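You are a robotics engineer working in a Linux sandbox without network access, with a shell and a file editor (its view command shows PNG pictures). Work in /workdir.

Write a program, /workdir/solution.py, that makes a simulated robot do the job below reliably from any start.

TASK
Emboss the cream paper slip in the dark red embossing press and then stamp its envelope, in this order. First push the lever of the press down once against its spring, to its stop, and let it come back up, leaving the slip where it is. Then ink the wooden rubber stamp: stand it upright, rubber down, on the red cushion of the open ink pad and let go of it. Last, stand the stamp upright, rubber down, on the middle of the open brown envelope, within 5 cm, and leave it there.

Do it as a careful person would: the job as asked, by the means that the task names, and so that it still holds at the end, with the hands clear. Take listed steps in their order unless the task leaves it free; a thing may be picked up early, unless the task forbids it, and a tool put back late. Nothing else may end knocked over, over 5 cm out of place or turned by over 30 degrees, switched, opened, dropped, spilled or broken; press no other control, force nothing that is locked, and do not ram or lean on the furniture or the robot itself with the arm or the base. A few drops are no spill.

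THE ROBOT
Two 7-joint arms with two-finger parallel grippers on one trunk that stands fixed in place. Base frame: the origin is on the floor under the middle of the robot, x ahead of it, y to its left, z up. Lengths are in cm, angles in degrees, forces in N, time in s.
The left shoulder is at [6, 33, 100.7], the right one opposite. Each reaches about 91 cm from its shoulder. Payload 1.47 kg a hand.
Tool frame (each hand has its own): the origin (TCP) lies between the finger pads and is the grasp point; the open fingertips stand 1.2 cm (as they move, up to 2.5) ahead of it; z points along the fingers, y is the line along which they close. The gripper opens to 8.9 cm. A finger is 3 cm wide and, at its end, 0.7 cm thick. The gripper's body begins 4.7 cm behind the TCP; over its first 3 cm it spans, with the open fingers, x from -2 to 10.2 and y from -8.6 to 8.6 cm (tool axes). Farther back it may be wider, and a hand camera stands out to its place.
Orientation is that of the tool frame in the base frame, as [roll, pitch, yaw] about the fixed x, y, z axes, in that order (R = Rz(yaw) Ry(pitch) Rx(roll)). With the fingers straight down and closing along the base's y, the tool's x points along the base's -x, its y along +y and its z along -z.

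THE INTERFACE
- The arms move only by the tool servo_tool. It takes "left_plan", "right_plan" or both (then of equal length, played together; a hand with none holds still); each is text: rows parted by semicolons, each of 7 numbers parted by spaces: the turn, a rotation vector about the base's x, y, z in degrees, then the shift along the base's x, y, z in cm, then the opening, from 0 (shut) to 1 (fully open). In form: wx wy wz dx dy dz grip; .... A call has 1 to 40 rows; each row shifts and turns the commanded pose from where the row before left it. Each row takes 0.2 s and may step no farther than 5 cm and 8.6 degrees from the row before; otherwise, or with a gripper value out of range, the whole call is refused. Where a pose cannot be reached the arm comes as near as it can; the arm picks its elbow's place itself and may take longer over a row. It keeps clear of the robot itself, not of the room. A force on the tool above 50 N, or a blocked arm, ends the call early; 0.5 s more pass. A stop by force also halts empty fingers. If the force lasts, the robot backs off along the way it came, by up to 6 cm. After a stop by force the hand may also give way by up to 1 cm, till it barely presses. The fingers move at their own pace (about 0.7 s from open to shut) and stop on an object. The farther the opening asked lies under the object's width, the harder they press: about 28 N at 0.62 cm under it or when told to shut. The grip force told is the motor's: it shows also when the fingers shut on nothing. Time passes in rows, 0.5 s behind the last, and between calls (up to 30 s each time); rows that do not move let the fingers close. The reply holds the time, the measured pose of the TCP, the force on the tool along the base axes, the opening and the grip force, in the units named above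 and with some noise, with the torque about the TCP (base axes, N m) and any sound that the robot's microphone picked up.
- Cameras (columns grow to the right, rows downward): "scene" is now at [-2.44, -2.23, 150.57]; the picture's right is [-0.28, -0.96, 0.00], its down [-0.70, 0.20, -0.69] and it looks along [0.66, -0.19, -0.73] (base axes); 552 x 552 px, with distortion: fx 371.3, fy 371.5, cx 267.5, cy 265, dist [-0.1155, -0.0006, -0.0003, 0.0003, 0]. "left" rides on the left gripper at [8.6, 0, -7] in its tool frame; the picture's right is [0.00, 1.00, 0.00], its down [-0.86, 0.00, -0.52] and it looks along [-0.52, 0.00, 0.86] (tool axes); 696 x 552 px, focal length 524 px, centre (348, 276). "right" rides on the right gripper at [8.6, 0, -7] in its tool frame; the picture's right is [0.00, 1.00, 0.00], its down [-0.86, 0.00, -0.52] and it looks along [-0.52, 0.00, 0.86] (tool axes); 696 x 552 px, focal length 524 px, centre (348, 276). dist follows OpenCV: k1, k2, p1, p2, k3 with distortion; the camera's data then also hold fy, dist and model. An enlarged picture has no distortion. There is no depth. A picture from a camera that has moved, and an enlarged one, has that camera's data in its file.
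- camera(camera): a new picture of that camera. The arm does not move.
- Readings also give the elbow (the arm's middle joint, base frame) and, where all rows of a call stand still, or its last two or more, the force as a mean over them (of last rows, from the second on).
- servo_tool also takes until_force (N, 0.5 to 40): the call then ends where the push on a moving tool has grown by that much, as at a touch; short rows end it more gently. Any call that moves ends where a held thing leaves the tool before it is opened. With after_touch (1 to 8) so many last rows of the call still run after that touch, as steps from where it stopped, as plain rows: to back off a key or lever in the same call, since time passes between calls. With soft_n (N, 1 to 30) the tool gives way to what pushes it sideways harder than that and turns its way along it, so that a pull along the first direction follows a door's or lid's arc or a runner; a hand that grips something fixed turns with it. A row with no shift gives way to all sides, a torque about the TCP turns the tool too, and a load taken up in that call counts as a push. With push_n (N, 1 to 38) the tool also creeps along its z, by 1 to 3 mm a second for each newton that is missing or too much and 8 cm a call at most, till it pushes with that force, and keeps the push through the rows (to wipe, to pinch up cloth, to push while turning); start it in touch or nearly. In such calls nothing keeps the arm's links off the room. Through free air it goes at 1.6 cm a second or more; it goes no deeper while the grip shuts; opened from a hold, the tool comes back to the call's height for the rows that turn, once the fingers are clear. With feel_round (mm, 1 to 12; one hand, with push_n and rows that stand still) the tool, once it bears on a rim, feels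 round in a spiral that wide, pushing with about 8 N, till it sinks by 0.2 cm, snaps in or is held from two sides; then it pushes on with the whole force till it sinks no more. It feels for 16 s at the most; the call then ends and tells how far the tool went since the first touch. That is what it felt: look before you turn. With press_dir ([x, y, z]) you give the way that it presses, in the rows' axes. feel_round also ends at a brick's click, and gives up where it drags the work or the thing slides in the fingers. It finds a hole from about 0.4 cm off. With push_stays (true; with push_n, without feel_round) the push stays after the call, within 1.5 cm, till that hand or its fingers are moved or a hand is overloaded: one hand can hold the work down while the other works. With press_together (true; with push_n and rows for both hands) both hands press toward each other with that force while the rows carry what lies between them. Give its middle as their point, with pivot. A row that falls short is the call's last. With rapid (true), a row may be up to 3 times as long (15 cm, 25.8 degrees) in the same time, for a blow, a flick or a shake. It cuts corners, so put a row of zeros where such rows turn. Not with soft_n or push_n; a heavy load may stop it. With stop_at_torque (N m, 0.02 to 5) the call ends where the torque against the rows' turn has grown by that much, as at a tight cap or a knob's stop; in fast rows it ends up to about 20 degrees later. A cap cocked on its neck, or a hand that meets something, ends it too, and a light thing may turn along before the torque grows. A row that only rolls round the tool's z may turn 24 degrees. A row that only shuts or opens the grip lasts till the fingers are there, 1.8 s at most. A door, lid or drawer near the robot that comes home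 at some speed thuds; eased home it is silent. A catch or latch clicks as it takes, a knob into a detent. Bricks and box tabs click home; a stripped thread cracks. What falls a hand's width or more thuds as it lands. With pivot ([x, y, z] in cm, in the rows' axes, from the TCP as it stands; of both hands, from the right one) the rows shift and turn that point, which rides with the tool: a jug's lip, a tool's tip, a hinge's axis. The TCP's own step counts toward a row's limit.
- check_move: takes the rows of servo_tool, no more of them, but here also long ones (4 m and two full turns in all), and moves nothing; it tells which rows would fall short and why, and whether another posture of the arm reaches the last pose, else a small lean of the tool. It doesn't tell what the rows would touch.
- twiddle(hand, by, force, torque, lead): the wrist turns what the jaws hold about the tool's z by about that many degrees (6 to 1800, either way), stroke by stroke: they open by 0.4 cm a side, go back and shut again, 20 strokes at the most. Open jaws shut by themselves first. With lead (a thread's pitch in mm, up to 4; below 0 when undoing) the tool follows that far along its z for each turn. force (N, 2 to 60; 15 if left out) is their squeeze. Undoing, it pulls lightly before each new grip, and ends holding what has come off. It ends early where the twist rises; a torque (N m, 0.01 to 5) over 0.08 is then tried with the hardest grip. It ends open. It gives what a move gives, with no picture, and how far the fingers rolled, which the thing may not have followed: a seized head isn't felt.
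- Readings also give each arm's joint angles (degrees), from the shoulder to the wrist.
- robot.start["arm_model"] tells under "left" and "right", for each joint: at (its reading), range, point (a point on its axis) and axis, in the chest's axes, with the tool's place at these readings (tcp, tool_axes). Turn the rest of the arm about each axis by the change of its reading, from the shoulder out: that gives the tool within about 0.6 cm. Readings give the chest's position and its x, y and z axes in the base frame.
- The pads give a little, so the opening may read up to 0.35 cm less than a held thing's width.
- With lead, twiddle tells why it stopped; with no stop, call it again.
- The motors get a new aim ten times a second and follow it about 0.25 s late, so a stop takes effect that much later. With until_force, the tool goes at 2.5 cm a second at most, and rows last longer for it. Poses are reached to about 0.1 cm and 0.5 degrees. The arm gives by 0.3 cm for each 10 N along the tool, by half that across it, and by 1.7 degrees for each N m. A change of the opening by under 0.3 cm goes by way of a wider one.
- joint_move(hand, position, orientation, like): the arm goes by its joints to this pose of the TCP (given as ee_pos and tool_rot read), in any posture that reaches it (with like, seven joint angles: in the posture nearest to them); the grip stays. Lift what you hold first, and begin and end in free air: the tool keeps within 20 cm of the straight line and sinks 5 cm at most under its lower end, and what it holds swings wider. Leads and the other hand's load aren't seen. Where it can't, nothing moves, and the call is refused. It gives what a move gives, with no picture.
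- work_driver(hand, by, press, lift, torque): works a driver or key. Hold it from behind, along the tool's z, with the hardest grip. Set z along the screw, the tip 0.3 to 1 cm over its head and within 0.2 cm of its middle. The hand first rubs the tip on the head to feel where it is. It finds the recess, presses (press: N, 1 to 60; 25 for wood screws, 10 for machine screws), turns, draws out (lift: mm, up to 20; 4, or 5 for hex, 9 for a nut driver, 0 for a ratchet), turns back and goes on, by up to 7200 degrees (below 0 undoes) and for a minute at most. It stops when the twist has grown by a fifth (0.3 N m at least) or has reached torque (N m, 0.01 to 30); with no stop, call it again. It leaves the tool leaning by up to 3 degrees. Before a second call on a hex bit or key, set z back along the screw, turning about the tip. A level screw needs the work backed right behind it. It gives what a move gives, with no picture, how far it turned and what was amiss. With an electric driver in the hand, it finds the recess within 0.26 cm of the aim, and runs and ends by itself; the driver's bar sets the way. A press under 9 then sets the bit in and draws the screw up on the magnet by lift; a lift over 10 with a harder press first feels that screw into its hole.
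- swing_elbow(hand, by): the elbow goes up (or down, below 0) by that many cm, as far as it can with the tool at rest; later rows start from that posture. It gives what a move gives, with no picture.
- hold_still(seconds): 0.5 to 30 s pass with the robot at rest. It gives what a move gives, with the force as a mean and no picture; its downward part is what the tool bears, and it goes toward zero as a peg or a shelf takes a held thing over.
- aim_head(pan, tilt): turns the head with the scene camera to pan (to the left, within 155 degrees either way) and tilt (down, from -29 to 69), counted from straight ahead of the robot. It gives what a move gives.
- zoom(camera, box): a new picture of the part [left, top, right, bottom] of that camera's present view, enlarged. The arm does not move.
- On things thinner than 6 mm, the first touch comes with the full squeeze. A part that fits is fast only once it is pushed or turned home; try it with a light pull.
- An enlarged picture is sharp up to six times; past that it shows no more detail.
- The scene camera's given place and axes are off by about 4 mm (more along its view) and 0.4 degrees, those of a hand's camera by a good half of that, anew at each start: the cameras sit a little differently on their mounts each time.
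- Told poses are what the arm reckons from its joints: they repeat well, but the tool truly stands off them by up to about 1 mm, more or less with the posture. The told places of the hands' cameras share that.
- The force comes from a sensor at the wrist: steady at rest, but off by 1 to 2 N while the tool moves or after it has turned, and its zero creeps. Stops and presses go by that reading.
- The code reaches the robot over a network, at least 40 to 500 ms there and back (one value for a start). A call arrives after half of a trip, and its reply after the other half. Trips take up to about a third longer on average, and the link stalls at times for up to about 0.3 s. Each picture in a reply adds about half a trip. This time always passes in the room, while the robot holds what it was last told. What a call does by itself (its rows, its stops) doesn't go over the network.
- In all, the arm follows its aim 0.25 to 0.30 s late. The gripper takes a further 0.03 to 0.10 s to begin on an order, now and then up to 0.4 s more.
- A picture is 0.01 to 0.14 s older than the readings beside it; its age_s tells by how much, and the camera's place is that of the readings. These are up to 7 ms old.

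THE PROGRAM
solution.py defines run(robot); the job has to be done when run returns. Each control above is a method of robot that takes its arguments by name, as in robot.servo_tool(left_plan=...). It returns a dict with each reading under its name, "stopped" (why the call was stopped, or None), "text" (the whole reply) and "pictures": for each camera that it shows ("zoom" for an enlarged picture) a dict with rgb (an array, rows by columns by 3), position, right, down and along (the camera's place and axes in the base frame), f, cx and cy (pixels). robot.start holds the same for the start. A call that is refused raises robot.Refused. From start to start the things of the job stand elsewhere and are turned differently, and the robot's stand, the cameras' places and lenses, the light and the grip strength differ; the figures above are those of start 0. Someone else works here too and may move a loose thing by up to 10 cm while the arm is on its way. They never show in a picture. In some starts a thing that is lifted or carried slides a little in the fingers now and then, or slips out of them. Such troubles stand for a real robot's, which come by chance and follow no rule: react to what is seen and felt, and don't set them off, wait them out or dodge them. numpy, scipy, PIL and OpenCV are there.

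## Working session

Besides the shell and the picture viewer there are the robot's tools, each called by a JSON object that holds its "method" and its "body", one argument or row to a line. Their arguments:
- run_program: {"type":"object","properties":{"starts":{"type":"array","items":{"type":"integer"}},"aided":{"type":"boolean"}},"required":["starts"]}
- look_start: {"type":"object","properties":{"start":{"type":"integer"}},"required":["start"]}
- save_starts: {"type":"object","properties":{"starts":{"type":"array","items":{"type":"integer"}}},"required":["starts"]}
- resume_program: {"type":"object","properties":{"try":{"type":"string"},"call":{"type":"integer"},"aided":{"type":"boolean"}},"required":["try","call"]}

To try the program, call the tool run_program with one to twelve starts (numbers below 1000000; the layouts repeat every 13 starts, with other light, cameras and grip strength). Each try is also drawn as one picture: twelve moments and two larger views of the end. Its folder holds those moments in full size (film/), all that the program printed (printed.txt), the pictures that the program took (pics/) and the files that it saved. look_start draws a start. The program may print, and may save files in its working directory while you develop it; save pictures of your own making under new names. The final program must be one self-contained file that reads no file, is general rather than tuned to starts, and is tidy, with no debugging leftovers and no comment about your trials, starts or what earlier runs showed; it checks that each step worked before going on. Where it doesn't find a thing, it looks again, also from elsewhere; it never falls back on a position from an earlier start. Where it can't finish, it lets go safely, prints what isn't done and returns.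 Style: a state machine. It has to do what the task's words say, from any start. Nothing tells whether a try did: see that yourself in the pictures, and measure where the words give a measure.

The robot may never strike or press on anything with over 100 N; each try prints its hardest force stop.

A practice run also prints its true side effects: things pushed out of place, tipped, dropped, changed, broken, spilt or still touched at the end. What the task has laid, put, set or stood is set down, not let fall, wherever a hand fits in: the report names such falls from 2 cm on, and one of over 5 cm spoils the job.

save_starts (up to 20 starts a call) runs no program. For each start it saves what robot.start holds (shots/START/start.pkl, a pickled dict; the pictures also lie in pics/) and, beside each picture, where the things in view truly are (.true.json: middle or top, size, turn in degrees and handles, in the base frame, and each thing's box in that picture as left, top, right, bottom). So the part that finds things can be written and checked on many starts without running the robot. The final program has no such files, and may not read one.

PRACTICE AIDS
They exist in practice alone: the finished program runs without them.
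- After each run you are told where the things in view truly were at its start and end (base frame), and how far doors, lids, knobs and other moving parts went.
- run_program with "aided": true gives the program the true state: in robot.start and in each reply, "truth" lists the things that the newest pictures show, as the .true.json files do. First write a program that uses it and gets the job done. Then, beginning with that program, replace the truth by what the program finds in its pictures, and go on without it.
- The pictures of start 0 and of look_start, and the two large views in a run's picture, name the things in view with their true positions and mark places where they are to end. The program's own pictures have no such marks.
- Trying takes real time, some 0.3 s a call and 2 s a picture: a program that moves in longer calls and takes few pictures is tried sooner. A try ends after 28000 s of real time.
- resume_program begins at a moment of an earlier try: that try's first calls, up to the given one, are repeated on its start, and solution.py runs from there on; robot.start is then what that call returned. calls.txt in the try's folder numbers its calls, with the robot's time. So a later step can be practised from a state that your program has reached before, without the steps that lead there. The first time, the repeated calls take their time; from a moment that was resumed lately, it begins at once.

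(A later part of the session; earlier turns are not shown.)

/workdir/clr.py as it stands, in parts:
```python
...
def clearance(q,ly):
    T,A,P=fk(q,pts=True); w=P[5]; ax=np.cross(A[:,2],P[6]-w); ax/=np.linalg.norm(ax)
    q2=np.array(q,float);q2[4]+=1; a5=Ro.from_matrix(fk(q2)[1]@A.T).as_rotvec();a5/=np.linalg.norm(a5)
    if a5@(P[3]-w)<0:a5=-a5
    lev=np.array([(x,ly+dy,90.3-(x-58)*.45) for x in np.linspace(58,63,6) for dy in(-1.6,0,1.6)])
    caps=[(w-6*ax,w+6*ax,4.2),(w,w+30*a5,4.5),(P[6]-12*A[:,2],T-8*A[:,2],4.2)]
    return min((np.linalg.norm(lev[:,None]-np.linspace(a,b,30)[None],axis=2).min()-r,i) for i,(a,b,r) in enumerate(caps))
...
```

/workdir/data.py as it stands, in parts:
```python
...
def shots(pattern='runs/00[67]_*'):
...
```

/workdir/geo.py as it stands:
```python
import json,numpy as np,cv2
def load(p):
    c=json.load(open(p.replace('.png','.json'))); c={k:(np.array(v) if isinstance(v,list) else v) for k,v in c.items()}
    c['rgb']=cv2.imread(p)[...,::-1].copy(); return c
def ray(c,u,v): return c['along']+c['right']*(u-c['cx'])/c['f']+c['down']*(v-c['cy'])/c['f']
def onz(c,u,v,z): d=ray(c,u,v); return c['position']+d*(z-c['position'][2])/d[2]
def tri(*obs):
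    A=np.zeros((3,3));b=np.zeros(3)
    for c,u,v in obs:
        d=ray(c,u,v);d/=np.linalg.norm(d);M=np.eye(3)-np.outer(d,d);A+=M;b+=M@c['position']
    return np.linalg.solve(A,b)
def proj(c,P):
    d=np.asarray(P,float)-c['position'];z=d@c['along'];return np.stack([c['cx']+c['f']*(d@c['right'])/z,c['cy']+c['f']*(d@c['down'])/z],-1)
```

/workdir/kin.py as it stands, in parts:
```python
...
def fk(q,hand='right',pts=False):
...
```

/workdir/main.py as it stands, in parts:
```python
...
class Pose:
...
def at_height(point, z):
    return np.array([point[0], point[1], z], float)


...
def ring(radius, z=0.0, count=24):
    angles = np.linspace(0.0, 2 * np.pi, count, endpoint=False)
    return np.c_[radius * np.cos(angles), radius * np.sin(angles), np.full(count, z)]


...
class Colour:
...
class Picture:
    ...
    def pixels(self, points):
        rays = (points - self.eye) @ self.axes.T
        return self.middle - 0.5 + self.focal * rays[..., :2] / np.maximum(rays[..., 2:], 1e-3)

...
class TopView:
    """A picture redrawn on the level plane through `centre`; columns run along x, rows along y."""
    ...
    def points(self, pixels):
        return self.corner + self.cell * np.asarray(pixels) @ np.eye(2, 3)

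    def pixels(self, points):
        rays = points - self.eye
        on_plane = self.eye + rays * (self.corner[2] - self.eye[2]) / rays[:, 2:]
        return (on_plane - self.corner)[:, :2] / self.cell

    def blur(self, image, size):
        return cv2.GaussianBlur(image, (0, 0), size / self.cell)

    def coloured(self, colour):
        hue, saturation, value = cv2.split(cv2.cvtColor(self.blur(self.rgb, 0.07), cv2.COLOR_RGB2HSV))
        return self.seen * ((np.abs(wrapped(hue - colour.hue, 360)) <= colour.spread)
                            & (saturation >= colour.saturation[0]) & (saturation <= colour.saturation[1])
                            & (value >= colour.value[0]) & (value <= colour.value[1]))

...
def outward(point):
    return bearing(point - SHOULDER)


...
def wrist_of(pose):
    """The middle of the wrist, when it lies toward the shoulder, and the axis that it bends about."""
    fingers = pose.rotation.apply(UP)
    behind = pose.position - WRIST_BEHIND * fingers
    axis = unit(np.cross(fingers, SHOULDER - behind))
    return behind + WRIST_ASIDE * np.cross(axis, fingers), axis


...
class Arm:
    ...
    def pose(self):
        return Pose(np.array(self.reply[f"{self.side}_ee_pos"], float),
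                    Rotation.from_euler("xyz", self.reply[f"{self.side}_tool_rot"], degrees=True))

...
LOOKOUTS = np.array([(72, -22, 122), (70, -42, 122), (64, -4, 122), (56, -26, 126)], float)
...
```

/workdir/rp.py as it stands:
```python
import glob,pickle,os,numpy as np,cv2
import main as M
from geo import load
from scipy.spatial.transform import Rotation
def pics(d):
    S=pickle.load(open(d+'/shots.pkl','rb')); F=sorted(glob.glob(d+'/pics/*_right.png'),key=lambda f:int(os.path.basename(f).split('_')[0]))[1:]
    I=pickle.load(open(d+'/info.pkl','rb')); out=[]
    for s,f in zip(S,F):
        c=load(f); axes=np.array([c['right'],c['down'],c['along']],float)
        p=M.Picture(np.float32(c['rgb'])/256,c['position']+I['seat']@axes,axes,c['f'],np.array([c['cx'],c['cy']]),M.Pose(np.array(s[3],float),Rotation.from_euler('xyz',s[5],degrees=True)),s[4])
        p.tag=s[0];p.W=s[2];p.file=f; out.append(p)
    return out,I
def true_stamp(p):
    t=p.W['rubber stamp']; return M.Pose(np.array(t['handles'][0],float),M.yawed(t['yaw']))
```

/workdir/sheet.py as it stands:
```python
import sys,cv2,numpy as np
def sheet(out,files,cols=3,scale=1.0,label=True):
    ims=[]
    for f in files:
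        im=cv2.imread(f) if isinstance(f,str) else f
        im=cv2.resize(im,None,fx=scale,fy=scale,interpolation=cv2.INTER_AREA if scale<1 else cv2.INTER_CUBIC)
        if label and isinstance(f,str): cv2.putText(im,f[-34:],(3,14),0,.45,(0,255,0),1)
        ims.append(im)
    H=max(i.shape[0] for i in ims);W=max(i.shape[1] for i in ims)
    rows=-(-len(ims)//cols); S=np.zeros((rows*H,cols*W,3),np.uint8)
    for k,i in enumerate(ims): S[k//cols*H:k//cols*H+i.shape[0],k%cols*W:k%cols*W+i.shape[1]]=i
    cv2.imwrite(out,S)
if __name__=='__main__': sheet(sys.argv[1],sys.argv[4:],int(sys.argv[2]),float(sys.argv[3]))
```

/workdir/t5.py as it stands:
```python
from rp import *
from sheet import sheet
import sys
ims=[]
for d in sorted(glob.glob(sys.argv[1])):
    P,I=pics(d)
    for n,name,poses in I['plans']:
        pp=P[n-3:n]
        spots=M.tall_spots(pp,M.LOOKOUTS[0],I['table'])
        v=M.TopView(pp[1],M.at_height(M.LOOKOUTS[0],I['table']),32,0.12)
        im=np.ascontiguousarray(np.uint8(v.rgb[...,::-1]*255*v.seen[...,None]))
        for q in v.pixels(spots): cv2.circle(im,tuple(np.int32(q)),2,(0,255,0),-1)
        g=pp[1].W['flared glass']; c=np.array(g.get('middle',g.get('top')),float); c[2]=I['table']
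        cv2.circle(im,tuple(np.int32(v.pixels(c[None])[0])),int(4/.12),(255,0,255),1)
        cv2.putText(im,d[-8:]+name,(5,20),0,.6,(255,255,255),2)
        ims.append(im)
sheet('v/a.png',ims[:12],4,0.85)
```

View /workdir/v/a.png

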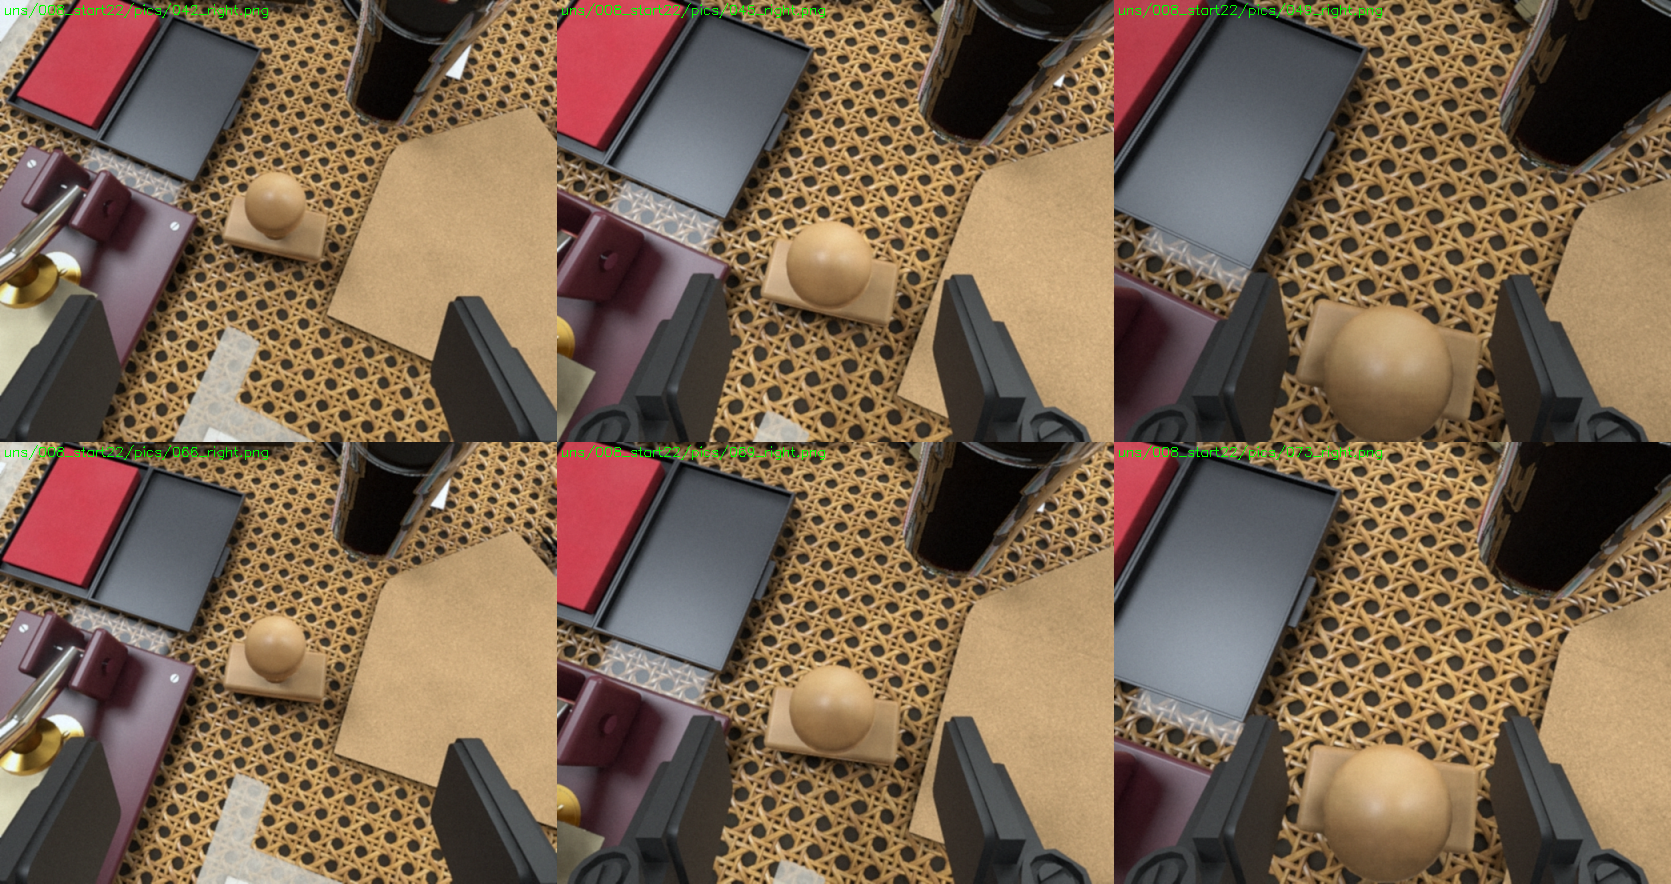

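```bash
cd /workdir && python3 -c "
from rp import *
P,I=pics('runs/008_start25')
for n,t in P[-1].W.items(): print(n,{k:v for k,v in t.items() if k not in ('name','box')})
" | cut -c1-260
```

```text
embosser lever {'centre': [64.9, -10.0, 84.6], 'handles': [[60.5, -10.0, 89.0]], 'moves': 'turns', 'axis': [0.0, -1.0, 0.0], 'pivot': [74.5, -10.0, 78.6], 'now': -24.0, 'shut_open': [-24.0, 1.0]}
rubber stamp {'centre': [80.9, -34.0, 79.0], 'size': [6.2, 3.2, 7.8], 'yaw': -33.0, 'tilt': 0, 'foot_top_z': [75.1, 82.9], 'handles': [[80.9, -34.0, 81.2]]}
ink pad {'centre': [84.1, -4.0, 75.6], 'size': [11.0, 7.2, 1.2], 'yaw': 180.0, 'tilt': 0, 'foot_top_z': [75.0, 76.1]}
open kraft envelope {'centre': [83.8, -34.0, 75.0], 'size': [19.0, 16.0, 0.1], 'yaw': 180.0, 'tilt': 0, 'foot_top_z': [75.0, 75.1]}
striped paper straw {'centre': [90.5, -25.5, 85.2], 'size': [0.8, 0.8, 19.7], 'yaw': -180.0, 'tilt': 21, 'foot_top_z': [75.9, 94.5]}
bottom tape on the garden painting {'centre': [61.7, -21.5, 75.1], 'size': [18.9, 2.3, 0.1], 'yaw': 178.0, 'tilt': 0, 'foot_top_z': [75.0, 75.1]}
flared glass {'centre': [90.3, -24.1, 82.4], 'size': [8.1, 7.9, 14.8], 'yaw': 180.0, 'tilt': 0, 'foot_top_z': [75.0, 89.8]}
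left tape on the garden painting {'centre': [66.2, -30.3, 75.0], 'size': [15.3, 2.3, 0.1], 'yaw': -90.0, 'tilt': 0, 'foot_top_z': [75.0, 75.1]}
cream paper scrap {'centre': [64.2, -10.0, 76.2], 'size': [11.0, 5.8, 0.0], 'yaw': 180.0, 'tilt': 0, 'foot_top_z': [76.2, 76.2]}
card embosser {'centre': [65.0, -10.0, 77.5], 'size': [12.4, 23.0, 5.0], 'yaw': -90.0, 'tilt': 0, 'foot_top_z': [75.0, 80.0]}
garden painting {'centre': [60.7, -29.7, 75.0], 'size': [9.7, 15.2, 0.0], 'yaw': 180.0, 'tilt': 0, 'foot_top_z': [75.0, 75.0]}
right tape on the garden painting {'centre': [55.2, -29.6, 75.0], 'size': [14.5, 2.2, 0.1], 'yaw': -91.0, 'tilt': 0, 'foot_top_z': [75.0, 75.1]}
top tape on the garden painting {'centre': [59.0, -37.8, 75.1], 'size': [14.4, 2.3, 0.1], 'yaw': 179.0, 'tilt': 0, 'foot_top_z': [75.0, 75.1]}
ink pad lid {'centre': [84.0, -11.2, 75.3], 'handles': [[84.0, -15.0, 75.5]], 'moves': 'turns', 'axis': [1.0, 0.0, 0.0], 'pivot': [84.0, -7.6, 75.9], 'now': 180.0, 'shut_open': [0.0, 180.0]}
left tape on the yellow painting {'centre': [66.2, -44.5, 75.0], 'size': [9.4, 2.2, 0.1], 'yaw': -90.0, 'tilt': 0, 'foot_top_z': [75.0, 75.1]}
size seven round brush {'centre': [68.3, 1.3, 75.3], 'size': [18.4, 0.7, 0.7], 'yaw': 8.0, 'tilt': 0, 'foot_top_z': [75.0, 75.7]}
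yellow painting {'centre': [60.8, -44.2, 75.0], 'size': [9.6, 8.4, 0.0], 'yaw': 180.0, 'tilt': 0, 'foot_top_z': [75.0, 75.0]}
pink test scrap {'centre': [73.4, -47.0, 75.0], 'size': [7.2, 3.9, 0.0], 'yaw': -179.0, 'tilt': 0, 'foot_top_z': [75.0, 75.0]}
size six round brush {'centre': [62.3, -49.5, 75.4], 'size': [17.2, 0.7, 0.7], 'yaw': -177.0, 'tilt': 0, 'foot_top_z': [75.0, 75.7]}
top tape on the yellow painting {'centre': [60.7, -48.9, 75.1], 'size': [11.3, 2.0, 0.1], 'yaw': -179.0, 'tilt': 0, 'foot_top_z': [75.0, 75.1]}
magenta pencil {'centre': [74.0, 6.7, 78.0], 'size': [17.2, 0.8, 0.7], 'yaw': 7.0, 'tilt': 21, 'foot_top_z': [74.7, 81.4]}
size double zero fine brush {'centre': [66.8, 2.0, 75.2], 'size': [16.6, 0.4, 0.4], 'yaw': -173.0, 'tilt': 0, 'foot_top_z': [75.0, 75.4]}
lentil doughnut {'centre': [64.0, 6.4, 76.7], 'corners': [[64.2, 3.7, 76.5], [66.5, 7.2, 76.8], [62.3, 8.7, 77.1], [61.5, 5.6, 76.5]], 'top_z': 78.3}
steel bowl {'centre': [66.5, 8.3, 76.6], 'size': [13.4, 13.2, 3.2], 'yaw': 180.0, 'tilt': 0, 'foot_top_z': [75.0, 78.2]}
chutney cup {'centre': [66.9, 11.3, 77.1], 'size': [4.7, 4.5, 3.4], 'yaw': 180.0, 'tilt': 0, 'foot_top_z': [75.4, 78.7]}
size two fine brush {'centre': [87.7, -41.8, 75.2], 'size': [18.0, 0.5, 0.5], 'yaw': 48.0, 'tilt': 0, 'foot_top_z': [75.0, 75.5]}
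size zero fine brush {'centre': [88.4, -41.9, 75.2], 'size': [17.6, 0.5, 0.5], 'yaw': 48.0, 'tilt': 0, 'foot_top_z': [75.0, 75.5]}
class card {'centre': [98.2, -44.5, 75.0], 'size': [8.5, 5.5, 0.0], 'yaw': 167.0, 'tilt': 0, 'foot_top_z': [75.0, 75.0]}
fineliner pen {'centre': [93.3, -10.3, 75.5], 'size': [0.9, 0.9, 12.0], 'yaw': 101.0, 'tilt': 90, 'foot_top_z': [75.0, 75.9]}
pencil {'centre': [92.8, -40.8, 75.3], 'size': [17.9, 0.8, 0.7], 'yaw': 41.0, 'tilt': 0, 'foot_top_z': [75.0, 75.7]}
pen cap {'centre': [91.7, -5.3, 75.5], 'size': [1.0, 1.2, 4.5], 'yaw': 102.0, 'tilt': 90, 'foot_top_z': [75.0, 76.0]}
size sixteen flat brush {'centre': [99.5, -12.3, 75.4], 'size': [22.6, 1.6, 0.9], 'yaw': -117.0, 'tilt': 0, 'foot_top_z': [75.0, 75.9]}
size one fine brush {'centre': [95.1, -7.1, 75.3], 'size': [19.0, 0.6, 0.6], 'yaw': -79.0, 'tilt': 0, 'foot_top_z': [75.0, 75.6]}
top tape on the unfinished painting {'centre': [82.1, 2.7, 75.1], 'size': [14.6, 2.2, 0.1], 'yaw': 180.0, 'tilt': 0, 'foot_top_z': [75.0, 75.1]}
top tape on the finished painting {'centre': [97.3, 2.4, 75.1], 'size': [12.7, 2.3, 0.1], 'yaw': -179.0, 'tilt': 0, 'foot_top_z': [75.0, 75.1]}
left tape on the unfinished painting {'centre': [87.5, 10.3, 75.0], 'size': [15.3, 2.2, 0.1], 'yaw': -90.0, 'tilt': 0, 'foot_top_z': [75.0, 75.1]}
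unfinished bouquet painting {'centre': [81.9, 10.9, 75.0], 'size': [9.9, 15.2, 0.0], 'yaw': 179.0, 'tilt': 0, 'foot_top_z': [75.0, 75.0]}
right tape on the finished painting {'centre': [91.4, 10.6, 75.0], 'size': [16.7, 2.3, 0.1], 'yaw': -89.0, 'tilt': 0, 'foot_top_z': [75.0, 75.1]}
right tape on the unfinished painting {'centre': [76.4, 11.3, 75.0], 'size': [16.9, 2.2, 0.1], 'yaw': -90.0, 'tilt': 0, 'foot_top_z': [75.0, 75.1]}
size eight round brush {'centre': [88.0, -47.0, 75.4], 'size': [21.2, 0.7, 0.7], 'yaw': 43.0, 'tilt': 0, 'foot_top_z': [75.0, 75.7]}
```

```bash
cd /workdir && sed -i "s/g.get('middle',g.get('top'))/g['centre']/" t5.py && python3 t5.py 'runs/008_*'
```

```text
(no output)
```

View /workdir/v/a.png

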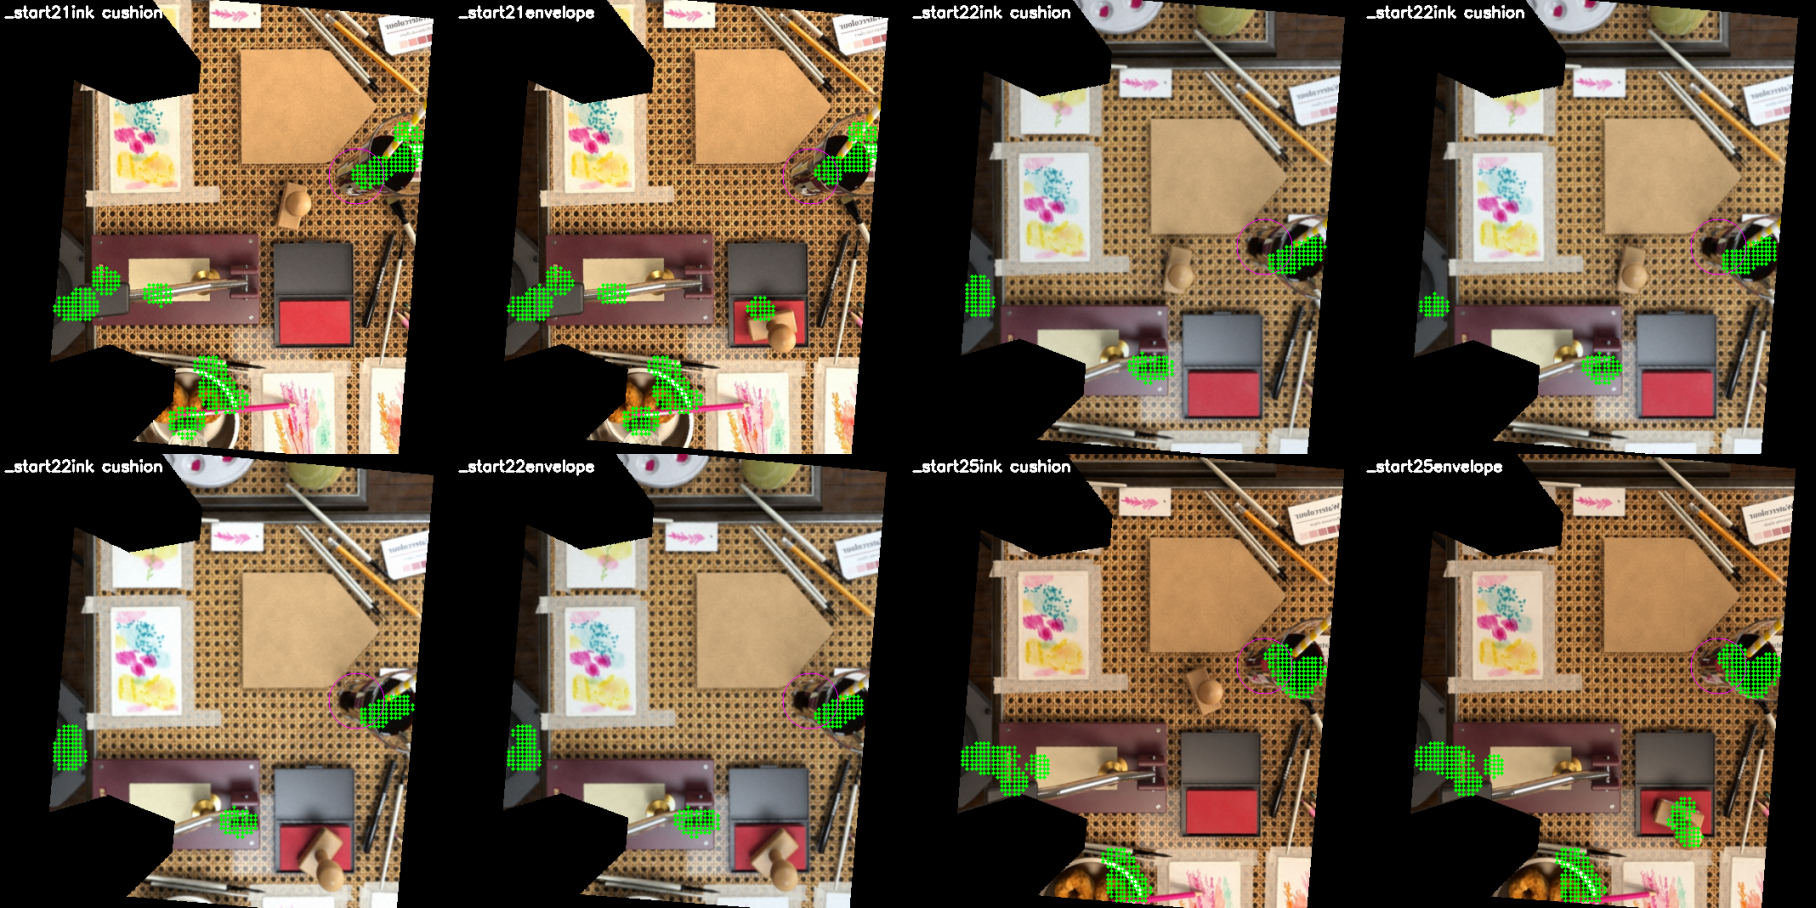

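```bash
cd /workdir && cat > t6.py <<'EOF'
from rp import *
from main import *
from sheet import sheet
import sys,time
def glass_map(pictures,centre,table):
    views=[TopView(p,at_height(centre,table+z),32,0.3) for p in pictures for z in (2,4,6,8,10)]
    def dark(v): return v.seen*(v.blur(v.rgb,0.2).max(axis=2)<0.14)
    num=sum(v.blur(dark(v),1.0) for v in views); den=sum(v.blur(v.seen,1.0) for v in views)
    return views[0],num/np.maximum(den,10)
ims=[]
for d in sorted(glob.glob(sys.argv[1])):
    P,I=pics(d)
    for n,name,poses in I['plans']:
        pp=P[n-3:n]; t=time.time()
        v,m=glass_map(pp,LOOKOUTS[0],I['table'])
        _,s,_,pl=cv2.minMaxLoc(m); g=pp[1].W['flared glass']['centre']
        m2=m.copy(); cv2.circle(m2,pl,30,0,-1)
        print(d,name,'%.2f'%s,np.round(v.points(pl)-g,1)[:2],'second %.2f'%m2.max(),v.points(cv2.minMaxLoc(m2)[3]).round(),'%.1fs'%(time.time()-t))
        ims.append(cv2.applyColorMap(np.uint8(np.clip(m,0,1)*255),cv2.COLORMAP_JET))
sheet('v/a.png',ims[:12],4,1.5)
EOF
python3 t6.py 'runs/008_*'; python3 - <<'EOF'
from kin import *
import numpy as np
for e in (0,10,20,25,30,35,40,44,50,60):
    T,A,P=fk([26,73,-8,e,50,26,-56],pts=True); print(e,np.linalg.norm(P[5]-[6,-33,100.7]).round(2))
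EOF
sed -n 1,30p kin.py
```

```text
runs/008_start21 ink cushion 0.43 [2.5 0.3] second 0.24 [ 52. -49.  77.] 0.2s
runs/008_start21 envelope 0.43 [2.5 0.3] second 0.22 [ 54. -12.  77.] 0.2s
runs/008_start22 ink cushion 0.63 [1.3 0.8] second 0.41 [ 53. -41.  77.] 0.2s
runs/008_start22 ink cushion 0.60 [1.3 0.8] second 0.29 [ 53. -29.  77.] 0.2s
runs/008_start22 ink cushion 0.62 [1.3 0.8] second 0.39 [ 52. -41.  77.] 0.2s
runs/008_start22 envelope 0.63 [1.3 0.8] second 0.42 [ 53. -28.  77.] 0.2s
runs/008_start25 ink cushion 0.49 [2.5 0.7] second 0.35 [ 52. -48.  77.] 0.2s
runs/008_start25 envelope 0.49 [2.5 1. ] second 0.27 [ 52. -47.  77.] 0.2s
0 63.59
10 64.46
20 64.85
25 64.86
30 64.75
35 64.51
40 64.16
44 63.78
50 63.08
60 61.53
import numpy as np,pickle
from scipy.spatial.transform import Rotation as Ro
from scipy.optimize import least_squares
S=pickle.load(open('/workdir/shots/0/start.pkl','rb'))
def fk(q,hand='right',pts=False):
    m=S['arm_model'][hand]; R=np.eye(3); t=np.array([0,0,100.7]); P=[]
    for i in range(7):
        p=np.array(m['point'][i]); a=np.array(m['axis'][i]); a/=np.linalg.norm(a)
        P.append(R@p+t)
        r=Ro.from_rotvec(a*np.radians(q[i]-m['at'][i])).as_matrix()
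        t=t+R@(p-r@p); R=R@r
    T=R@np.array(m['tcp'])+t; A=R@np.array(m['tool_axes']).T
    return (T,A,P) if pts else (T,A)
def ori(az,tilt):
    return (Ro.from_euler('z',az,degrees=True)*Ro.from_euler('y',-tilt,degrees=True)*Ro.from_euler('x',180,degrees=True)).as_matrix()
def ik(p,R,hand='right',q0=(0,20,0,100,0,50,0)):
    def f(q):
        T,A=fk(q,hand)
        return np.r_[T-p,30*Ro.from_matrix(A@R.T).as_rotvec(),0.002*q[2]]
    r=np.array(S['arm_model'][hand]['range']).T
    s=least_squares(f,q0,bounds=r); return s.x,np.linalg.norm(s.fun[:6])
if __name__=='__main__':
    np.set_printoptions(precision=1,suppress=True)
    print(ori(0,30))
    for p in [(55,-25,108),(60.5,-10,89),(57.4,-10,82),(84,-9,82.3),(84,-4,82.3),(84,1,82.3),(84,3.4,82.3),(82,-34,81),(70,-40,81),(81.4,-18,81)]:
        az=np.degrees(np.arctan2(p[1]+33,p[0]-6))
        for t in (0,20,25,30,35,40,45):
            q,e=ik(np.array(p,float),ori(az,t))
            if e<.05: print(p,t,q,'wrist',fk(q,pts=True)[2][5])
```

View /workdir/runs/008_start25/film.png

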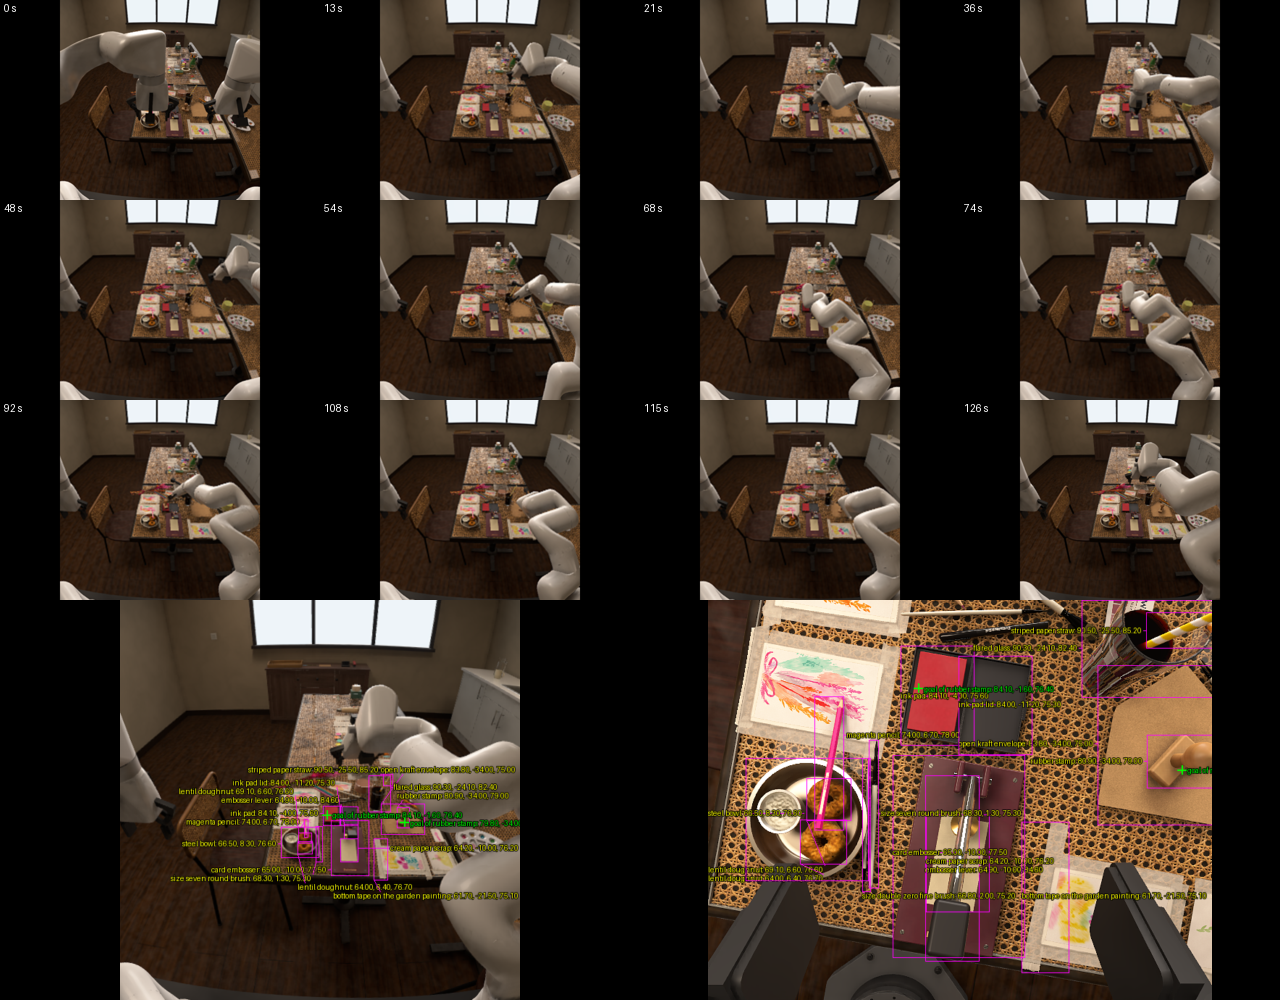

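```bash
cd /workdir && cat > t7.py <<'EOF'
from rp import *
from main import *
from sheet import sheet
import sys,time
ims=[]
for d in sorted(glob.glob(sys.argv[1])):
    P,I=pics(d)
    for p in P[:3]:
        g=np.array(p.W['flared glass']['centre']); im=np.ascontiguousarray(np.uint8(p.rgb[...,::-1]*255))
        im=cv2.copyMakeBorder(im,60,0,0,0,cv2.BORDER_CONSTANT)
        for z,r in ((75,2.7),(89.8,4.0)):
            for q in p.pixels(at_height(g,z)+ring(r)): cv2.circle(im,(int(q[0]),int(q[1])+60),1,(0,255,0),-1)
        c=int(p.pixels(at_height(g,84))[0]); c=min(max(c,130),696-130)
        ims.append(im[:230,c-130:c+130])
sheet('v/a.png',ims[:12],3,1.7)
EOF
python3 t7.py 'runs/008_*'
```

```text
(no output)
```

View /workdir/v/a.png

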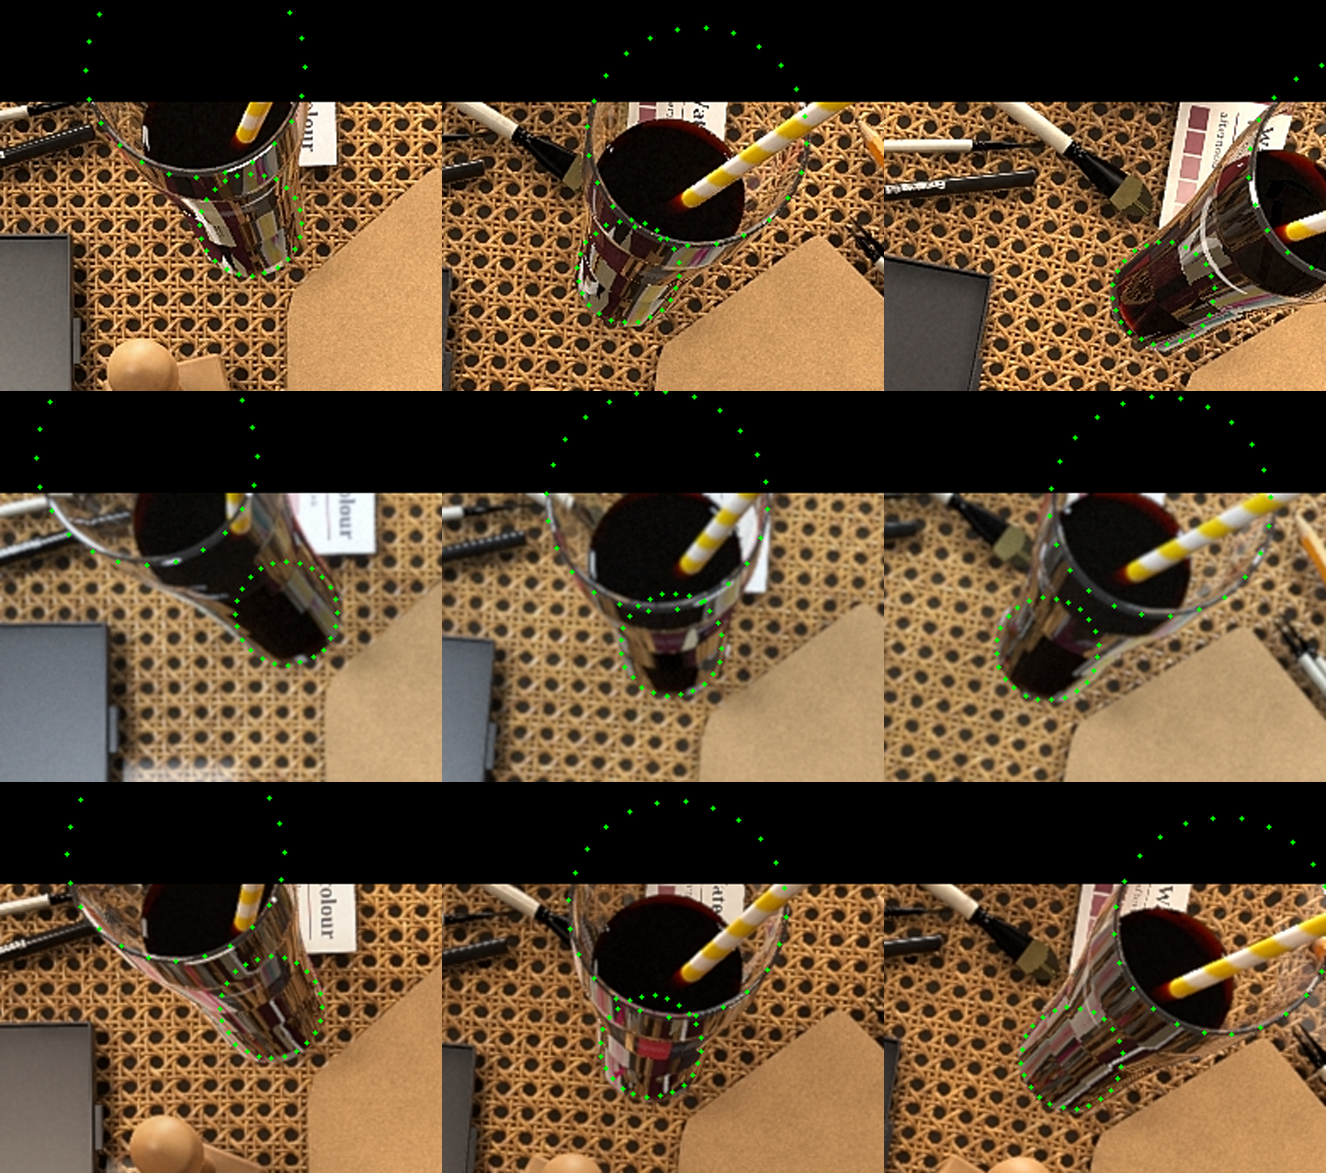

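```bash
cd /workdir && cat > t6.py <<'EOF'
from rp import *
from main import *
from sheet import sheet
import sys,time
BLACK=Colour(0,180,(0,1),(0,0.12))
def glass_map(pictures,centre,table,h):
    views=[TopView(p,at_height(centre,table+h),30,0.3) for p in pictures]
    dark,seen=sum(v.coloured(BLACK) for v in views),sum(v.seen for v in views)
    steps=0.3*np.arange(-20,21); r=np.hypot(*np.meshgrid(steps,steps))
    def share(k): 
        k=np.float32(k)/k.sum(); return cv2.filter2D(dark,-1,k)/np.maximum(cv2.filter2D(seen,-1,k),1.2)
    return views[0],share(r<2.9)-2*share((r>3.6)&(r<6))
ims=[]
for d in sorted(glob.glob(sys.argv[1])):
    P,I=pics(d)
    for n,name,poses in I['plans'][:1]:
      for h in map(float,sys.argv[2:]):
        pp=P[n-3:n]; t=time.time()
        v,m=glass_map(pp,LOOKOUTS[0],I['table'],h)
        _,s,_,pl=cv2.minMaxLoc(m); g=pp[1].W['flared glass']['centre']
        m2=m.copy(); cv2.circle(m2,pl,30,0,-1)
        print(d,h,'%.2f'%s,np.round(v.points(pl)-g,1)[:2],'second %.2f'%m2.max(),v.points(cv2.minMaxLoc(m2)[3]).round(),'%.1fs'%(time.time()-t))
EOF
python3 t6.py 'runs/008_*' 8 9 10 11 12
```

```text
runs/008_start21 8.0 0.45 [ 1.2 -0.4] second 0.12 [ 54. -49.  83.] 0.0s
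runs/008_start21 9.0 0.47 [ 0.9 -0.4] second 0.14 [ 54. -49.  84.] 0.0s
runs/008_start21 10.0 0.49 [ 0.3 -0.1] second 0.14 [ 53. -45.  85.] 0.0s
runs/008_start21 11.0 0.50 [ 0.  -0.1] second 0.14 [ 54. -45.  86.] 0.0s
runs/008_start21 12.0 0.50 [-0.3 -0.1] second 0.14 [ 54. -45.  87.] 0.0s
runs/008_start22 8.0 0.43 [1.2 0.1] second 0.18 [ 53. -29.  83.] 0.0s
runs/008_start22 9.0 0.48 [0.6 0.1] second 0.18 [ 53. -29.  84.] 0.0s
runs/008_start22 10.0 0.50 [0.3 0.1] second 0.19 [ 54. -29.  85.] 0.0s
runs/008_start22 11.0 0.48 [-0.3 -0.2] second 0.17 [ 55. -42.  86.] 0.0s
runs/008_start22 12.0 0.46 [-0.6 -0.2] second 0.16 [ 55. -33.  87.] 0.0s
runs/008_start25 8.0 0.48 [1.5 0. ] second 0.27 [ 54. -48.  83.] 0.0s
runs/008_start25 9.0 0.52 [0.9 0. ] second 0.26 [ 54. -48.  84.] 0.0s
runs/008_start25 10.0 0.53 [0.6 0. ] second 0.25 [ 55. -47.  85.] 0.0s
runs/008_start25 11.0 0.52 [0.6 0. ] second 0.24 [ 55. -47.  86.] 0.0s
runs/008_start25 12.0 0.51 [0.3 0. ] second 0.22 [ 56. -47.  87.] 0.0s
```

```bash
cd /workdir && cat runs/007_start9/printed.txt; sed -n 8,22p runs/007_start9/log.txt | cut -c1-170; python3 clr.py | cut -c1-200; cat > clr2.py <<'EOF'
import re,glob,pickle,sys,numpy as np
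from clr import clearance
for d in sorted(glob.glob(sys.argv[1])):
    ly=pickle.load(open(d+'/shots.pkl','rb'))[3][2]['embosser lever']['pivot'][1]
    L=[l for l in open(d+'/log.txt') if l.split()[0] in('grasp','carry','set_down','recover')]
    Q=[[float(v) for v in re.findall(r'\[([- \d]+)\]',l)[0].split()] for l in L]
    c=[clearance(q,ly) for q in Q]; i=int(np.argmin([x[0] for x in c]))
    lev={re.search(r'lev (\S+)',l).group(1) for l in L}
    print(d,'min gap %.1f (%d)'%c[i],L[i][:44],np.int32(Q[i]),lev,'J7',min(q[6] for q in Q),max(q[6] for q in Q))
EOF
python3 clr2.py 'runs/008_*'
```

```text
az -30 20
SLIP 38.0 [ 0.1  0.1 -0.1] 4 100.0 3.08 []
SLIP 46.9 [ 0.5 -0.2 -0.4] 0 161.0 6.61 []
SLIP 64.3 [-0.2  0.  -0. ] 9 139.0 3.04 []
SLIP 70.2 [-0.1 -0.9 -0.3] 0 137.0 6.68 []
26.9 [68.91, -21.89, 108.15] [-0.4, 1.4, -0.7] 8.87 0.0 [77.7, -16.0, 78.9] 101.0 0 [  6   9   6  98 -10  42  17] []
29.2 [72.69, -17.07, 96.49] [-0.7, 0.8, -1.2] 8.87 0.0 [77.7, -16.0, 78.9] 101.0 0 [  5  22   9 103  -9  20   6] []
31.3 [71.73, -14.15, 91.21] [-0.7, 0.9, -1.0] 8.87 0.0 [77.7, -16.0, 78.9] 101.0 0 [ 35  29 -18 101 -35  24  67] []
33.7 [75.26, -15.26, 85.42] [-0.4, 1.1, -1.4] 6.68 0.1 [77.7, -16.0, 78.9] 101.0 0 [ 31  40 -18  94 -33  20  66] []
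35.4 [77.51, -15.92, 81.26] [-0.7, 1.2, -0.8] 6.68 0.1 [77.7, -16.0, 78.9] 101.0 0 [ 29  48 -17  88 -32  17  66] []
36.8 [77.52, -15.95, 81.27] [-0.8, 1.01, -0.81] 3.08 28.3 [77.7, -16.0, 78.9] 101.0 0 [ 29  48 -17  88 -32  17  66] []
38.0 [77.53, -15.97, 83.94] [-0.7, 1.3, -1.7] 3.08 27.6 [77.6, -16.1, 81.7] 100.0 4 [ 28  45 -16  88 -32  20  64] []
41.0 [80.34, -12.96, 84.01] [-0.7, 0.8, -1.5] 3.08 28.3 [80.5, -13.0, 81.7] 161.0 5 [-19  61  44  77 -29  23 -23] []
43.2 [83.91, 0.88, 83.94] [-0.7, 0.1, -1.6] 3.08 27.5 [84.1, 0.8, 81.6] 161.0 5 [ 10  79  38  33 -26  38 -21] []
46.1 [83.86, 1.06, 82.6] [0.1, 0.2, 0.6] 3.08 27.3 [84.0, 1.0, 80.3] 161.0 4 [ 10  81  38  32 -26  38 -21] [('stopped in row 11 (right hand)', 'the force on the tool chan
46.9 [83.85, 1.06, 82.57] [-0.1, 0.2, -0.4] 6.61 0.0 [84.3, 0.9, 80.0] 161.0 0 [ 10  81  38  32 -26  38 -21] []
48.7 [81.95, -0.62, 86.71] [-0.2, 0.1, -0.4] 6.61 0.1 [84.3, 0.9, 80.0] 161.0 0 [  2  67  39  54 -27  32 -16] []
50.5 [79.44, -3.14, 92.47] [0.2, -0.1, 0.1] 8.87 0.0 [84.3, 0.9, 80.0] 161.0 0 [ -6  55  41  69 -26  31 -15] []
52.3 [78.63, -1.48, 92.05] [0.1, 0.2, -0.2] 8.87 0.0 [84.3, 0.9, 80.0] 161.0 0 [  8  48  22  74 -31  24  18] []
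54.7 [82.04, -0.02, 86.43] [0.1, 0.2, -0.1] 6.68 0.0 [84.3, 0.9, 80.0] 161.0 0 [ 12  62  20  58 -30  26  15] []
runs/006_start1 az 15 -10 pick 7.8 (0) [-12.0, 37.0, 23.0, 106.0, 2.0, 4.0, -24.0] pad 3.8 (0) repick 4.3
runs/006_start2 az -30 20 pick 12.9 (2) [15.0, 26.0, -20.0, 115.0, -55.0, 15.0, 85.0] pad 4.3 (0) repick 2.3
runs/006_start3 az -30 20 pick 8.2 (2) [25.0, 28.0, -20.0, 111.0, -51.0, 15.0, 82.0] pad 4.9 (0) repick 3.0
runs/006_start4 az 40 -15 pick 18.4 (2) [-29.0, 29.0, 28.0, 112.0, 43.0, 21.0, -87.0] pad 3.7 (1) repick 4.8
runs/006_start5 az -30 20 pick 13.1 (2) [18.0, 28.0, -24.0, 112.0, -48.0, 14.0, 81.0] pad 5.1 (0) repick 2.7
runs/006_start6 az 40 -15 pick 13.2 (0) [-22.0, 54.0, 38.0, 80.0, 0.0, 28.0, -55.0] pad 4.0 (0) repick 3.3
runs/007_start10 az -25 15 pick 4.2 (0) [26.0, 40.0, -18.0, 95.0, -28.0, 15.0, 56.0] pad 5.4 (0) repick 3.5
runs/007_start11 az -30 20 pick 3.0 (0) [28.0, 40.0, -20.0, 94.0, -30.0, 18.0, 64.0] pad 4.8 (0) repick 2.1
runs/007_start12 az 40 -15 pick 14.1 (0) [-24.0, 54.0, 39.0, 81.0, -1.0, 28.0, -54.0] pad 3.7 (0) repick 3.8
runs/007_start13 az 15 -10 pick 15.5 (0) [-23.0, 26.0, 26.0, 121.0, 35.0, -1.0, -53.0] pad 3.5 (1) repick 3.9
runs/007_start14 az 15 -10 pick 8.2 (0) [-12.0, 37.0, 22.0, 105.0, 2.0, 5.0, -24.0] pad 3.2 (0) repick 4.4
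runs/007_start15 az -30 20 pick 13.6 (2) [16.0, 27.0, -22.0, 115.0, -52.0, 14.0, 84.0] pad 4.6 (0) repick 3.2
runs/007_start16 az -30 20 pick 8.6 (2) [25.0, 28.0, -19.0, 111.0, -52.0, 16.0, 83.0] pad 4.9 (0) repick 3.0
runs/007_start17 az 40 -15 pick 19.1 (2) [-28.0, 28.0, 26.0, 112.0, 45.0, 22.0, -88.0] pad 4.1 (1) repick 4.3
runs/007_start18 az -30 20 pick 12.3 (2) [19.0, 29.0, -24.0, 112.0, -48.0, 14.0, 80.0] pad 4.7 (0) repick 2.9
runs/007_start7 az 5 0 pick 8.3 (0) [-2.0, 33.0, 9.0, 110.0, -4.0, -1.0, -4.0] pad 2.9 (0) repick 3.5
runs/007_start8 az -30 20 pick 1.3 (0) [27.0, 44.0, -22.0, 89.0, -23.0, 20.0, 58.0] pad 3.2 (0) repick 2.7
runs/007_start9 az -30 20 pick 4.8 (0) [31.0, 40.0, -18.0, 94.0, -33.0, 20.0, 66.0] pad 6.1 (0) repick 3.7
[([0.8, 0.8, 19.7], [75.9, 94.5]), ([8.1, 7.9, 14.8], [75.0, 89.8])]
runs/008_start21 min gap 3.5 (0) grasp 57.8 [81.04, -24.78, 81.17] [0.1, 0.1, [ 16  53  -9  74 -26  31  60] {'-24.0'} J7 -18.0 61.0
runs/008_start22 min gap 1.8 (1) grasp 129.7 [84.4, 0.96, 82.21] [0.1, -0.2,  [ 31  73 -16  47  38  20 -28] {'-24.0'} J7 -89.0 -28.0
runs/008_start25 min gap 5.1 (1) set_down 71.3 [84.1, -3.9, 82.16] [0.1, 0.2, [ 37  73 -33  46  22  33  19] {'-24.0'} J7 -74.0 19.0
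```

```bash
cd /workdir && python3 - <<'EOF'
from kin import *
import main as M,re,glob,numpy as np
rows=[]
for d in sorted(glob.glob('runs/00[678]_*')):
    for l in open(d+'/log.txt'):
        m=re.findall(r'\[([- \d]+)\]',l)
        if not m: continue
        q=[float(v) for v in m[0].split()]
        if q[3]>48: continue
        T,A,P=fk(q,pts=True); pose=M.Pose(T,Ro.from_matrix(A)); w=M.wrist_of(pose)[0]
        rows.append((q[3],d[5:],round(np.linalg.norm(P[5]-M.SHOULDER),1),round(np.linalg.norm(w-M.SHOULDER),1),(P[5]-w).round(1),round(pose.yaw-M.outward(T)),round(-pose.rotation.as_euler('xyz',degrees=True)[1]),np.int32(q),P[3].round(), 'REACH' if 'reach' in l else ''))
seen=set()
for r in sorted(rows,key=lambda r:r[0]):
    if (r[1],r[5]//4) in seen: continue
    seen.add((r[1],r[5]//4)); print(*r)
EOF
```

```text
32.0 007_start9 64.7 64.6 [ 0.4 -0.9 -0.3] 20 37 [ 10  81  38  32 -26  38 -21] [ 35. -25. 101.] 
37.0 007_start9 64.4 64.3 [ 0.6 -1.2  0. ] 0 39 [ 16  76  21  37 -28  31  10] [ 34. -23. 103.] 
44.0 008_start22 63.8 63.4 [-0.4  2.4  1.4] 20 46 [ 26  73  -8  44  50  26 -56] [ 33. -21. 104.] 
44.0 008_start22 63.8 63.5 [-0.4  2.1  0.9] 14 44 [ 25  73  -6  44  39  24 -43] [ 33. -21. 104.] 
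44.0 008_start22 63.8 63.5 [-0.4  2.   0.8] 16 44 [ 25  73  -6  44  38  24 -43] [ 33. -21. 104.] 
44.0 008_start25 63.8 63.3 [-0.1  2.3  1.5] 30 42 [ 23  71 -16  44  58  40 -66] [ 34. -23. 105.] 
46.0 008_start22 63.6 63.3 [-0.6  2.3  0.7] 10 43 [ 29  73 -12  46  39  22 -35] [ 32. -20. 104.] 
46.0 008_start25 63.6 63.5 [-0.4  1.1 -0.3] -19 37 [ 37  72 -34  46  22  34  19] [ 31. -18. 106.] 
47.0 008_start22 63.5 63.1 [-0.6  2.3  0.5] 6 43 [ 31  73 -16  47  38  20 -28] [ 32. -19. 104.] 
48.0 006_start3 63.3 63.1 [ 0.7 -1.8 -0.5] 20 39 [ -1  75  43  48 -35  31 -15] [ 35. -30. 105.] 
48.0 006_start3 63.3 63.1 [ 0.7 -1.8 -0.5] 19 37 [  0  76  43  48 -35  32 -14] [ 35. -29. 104.] 
```

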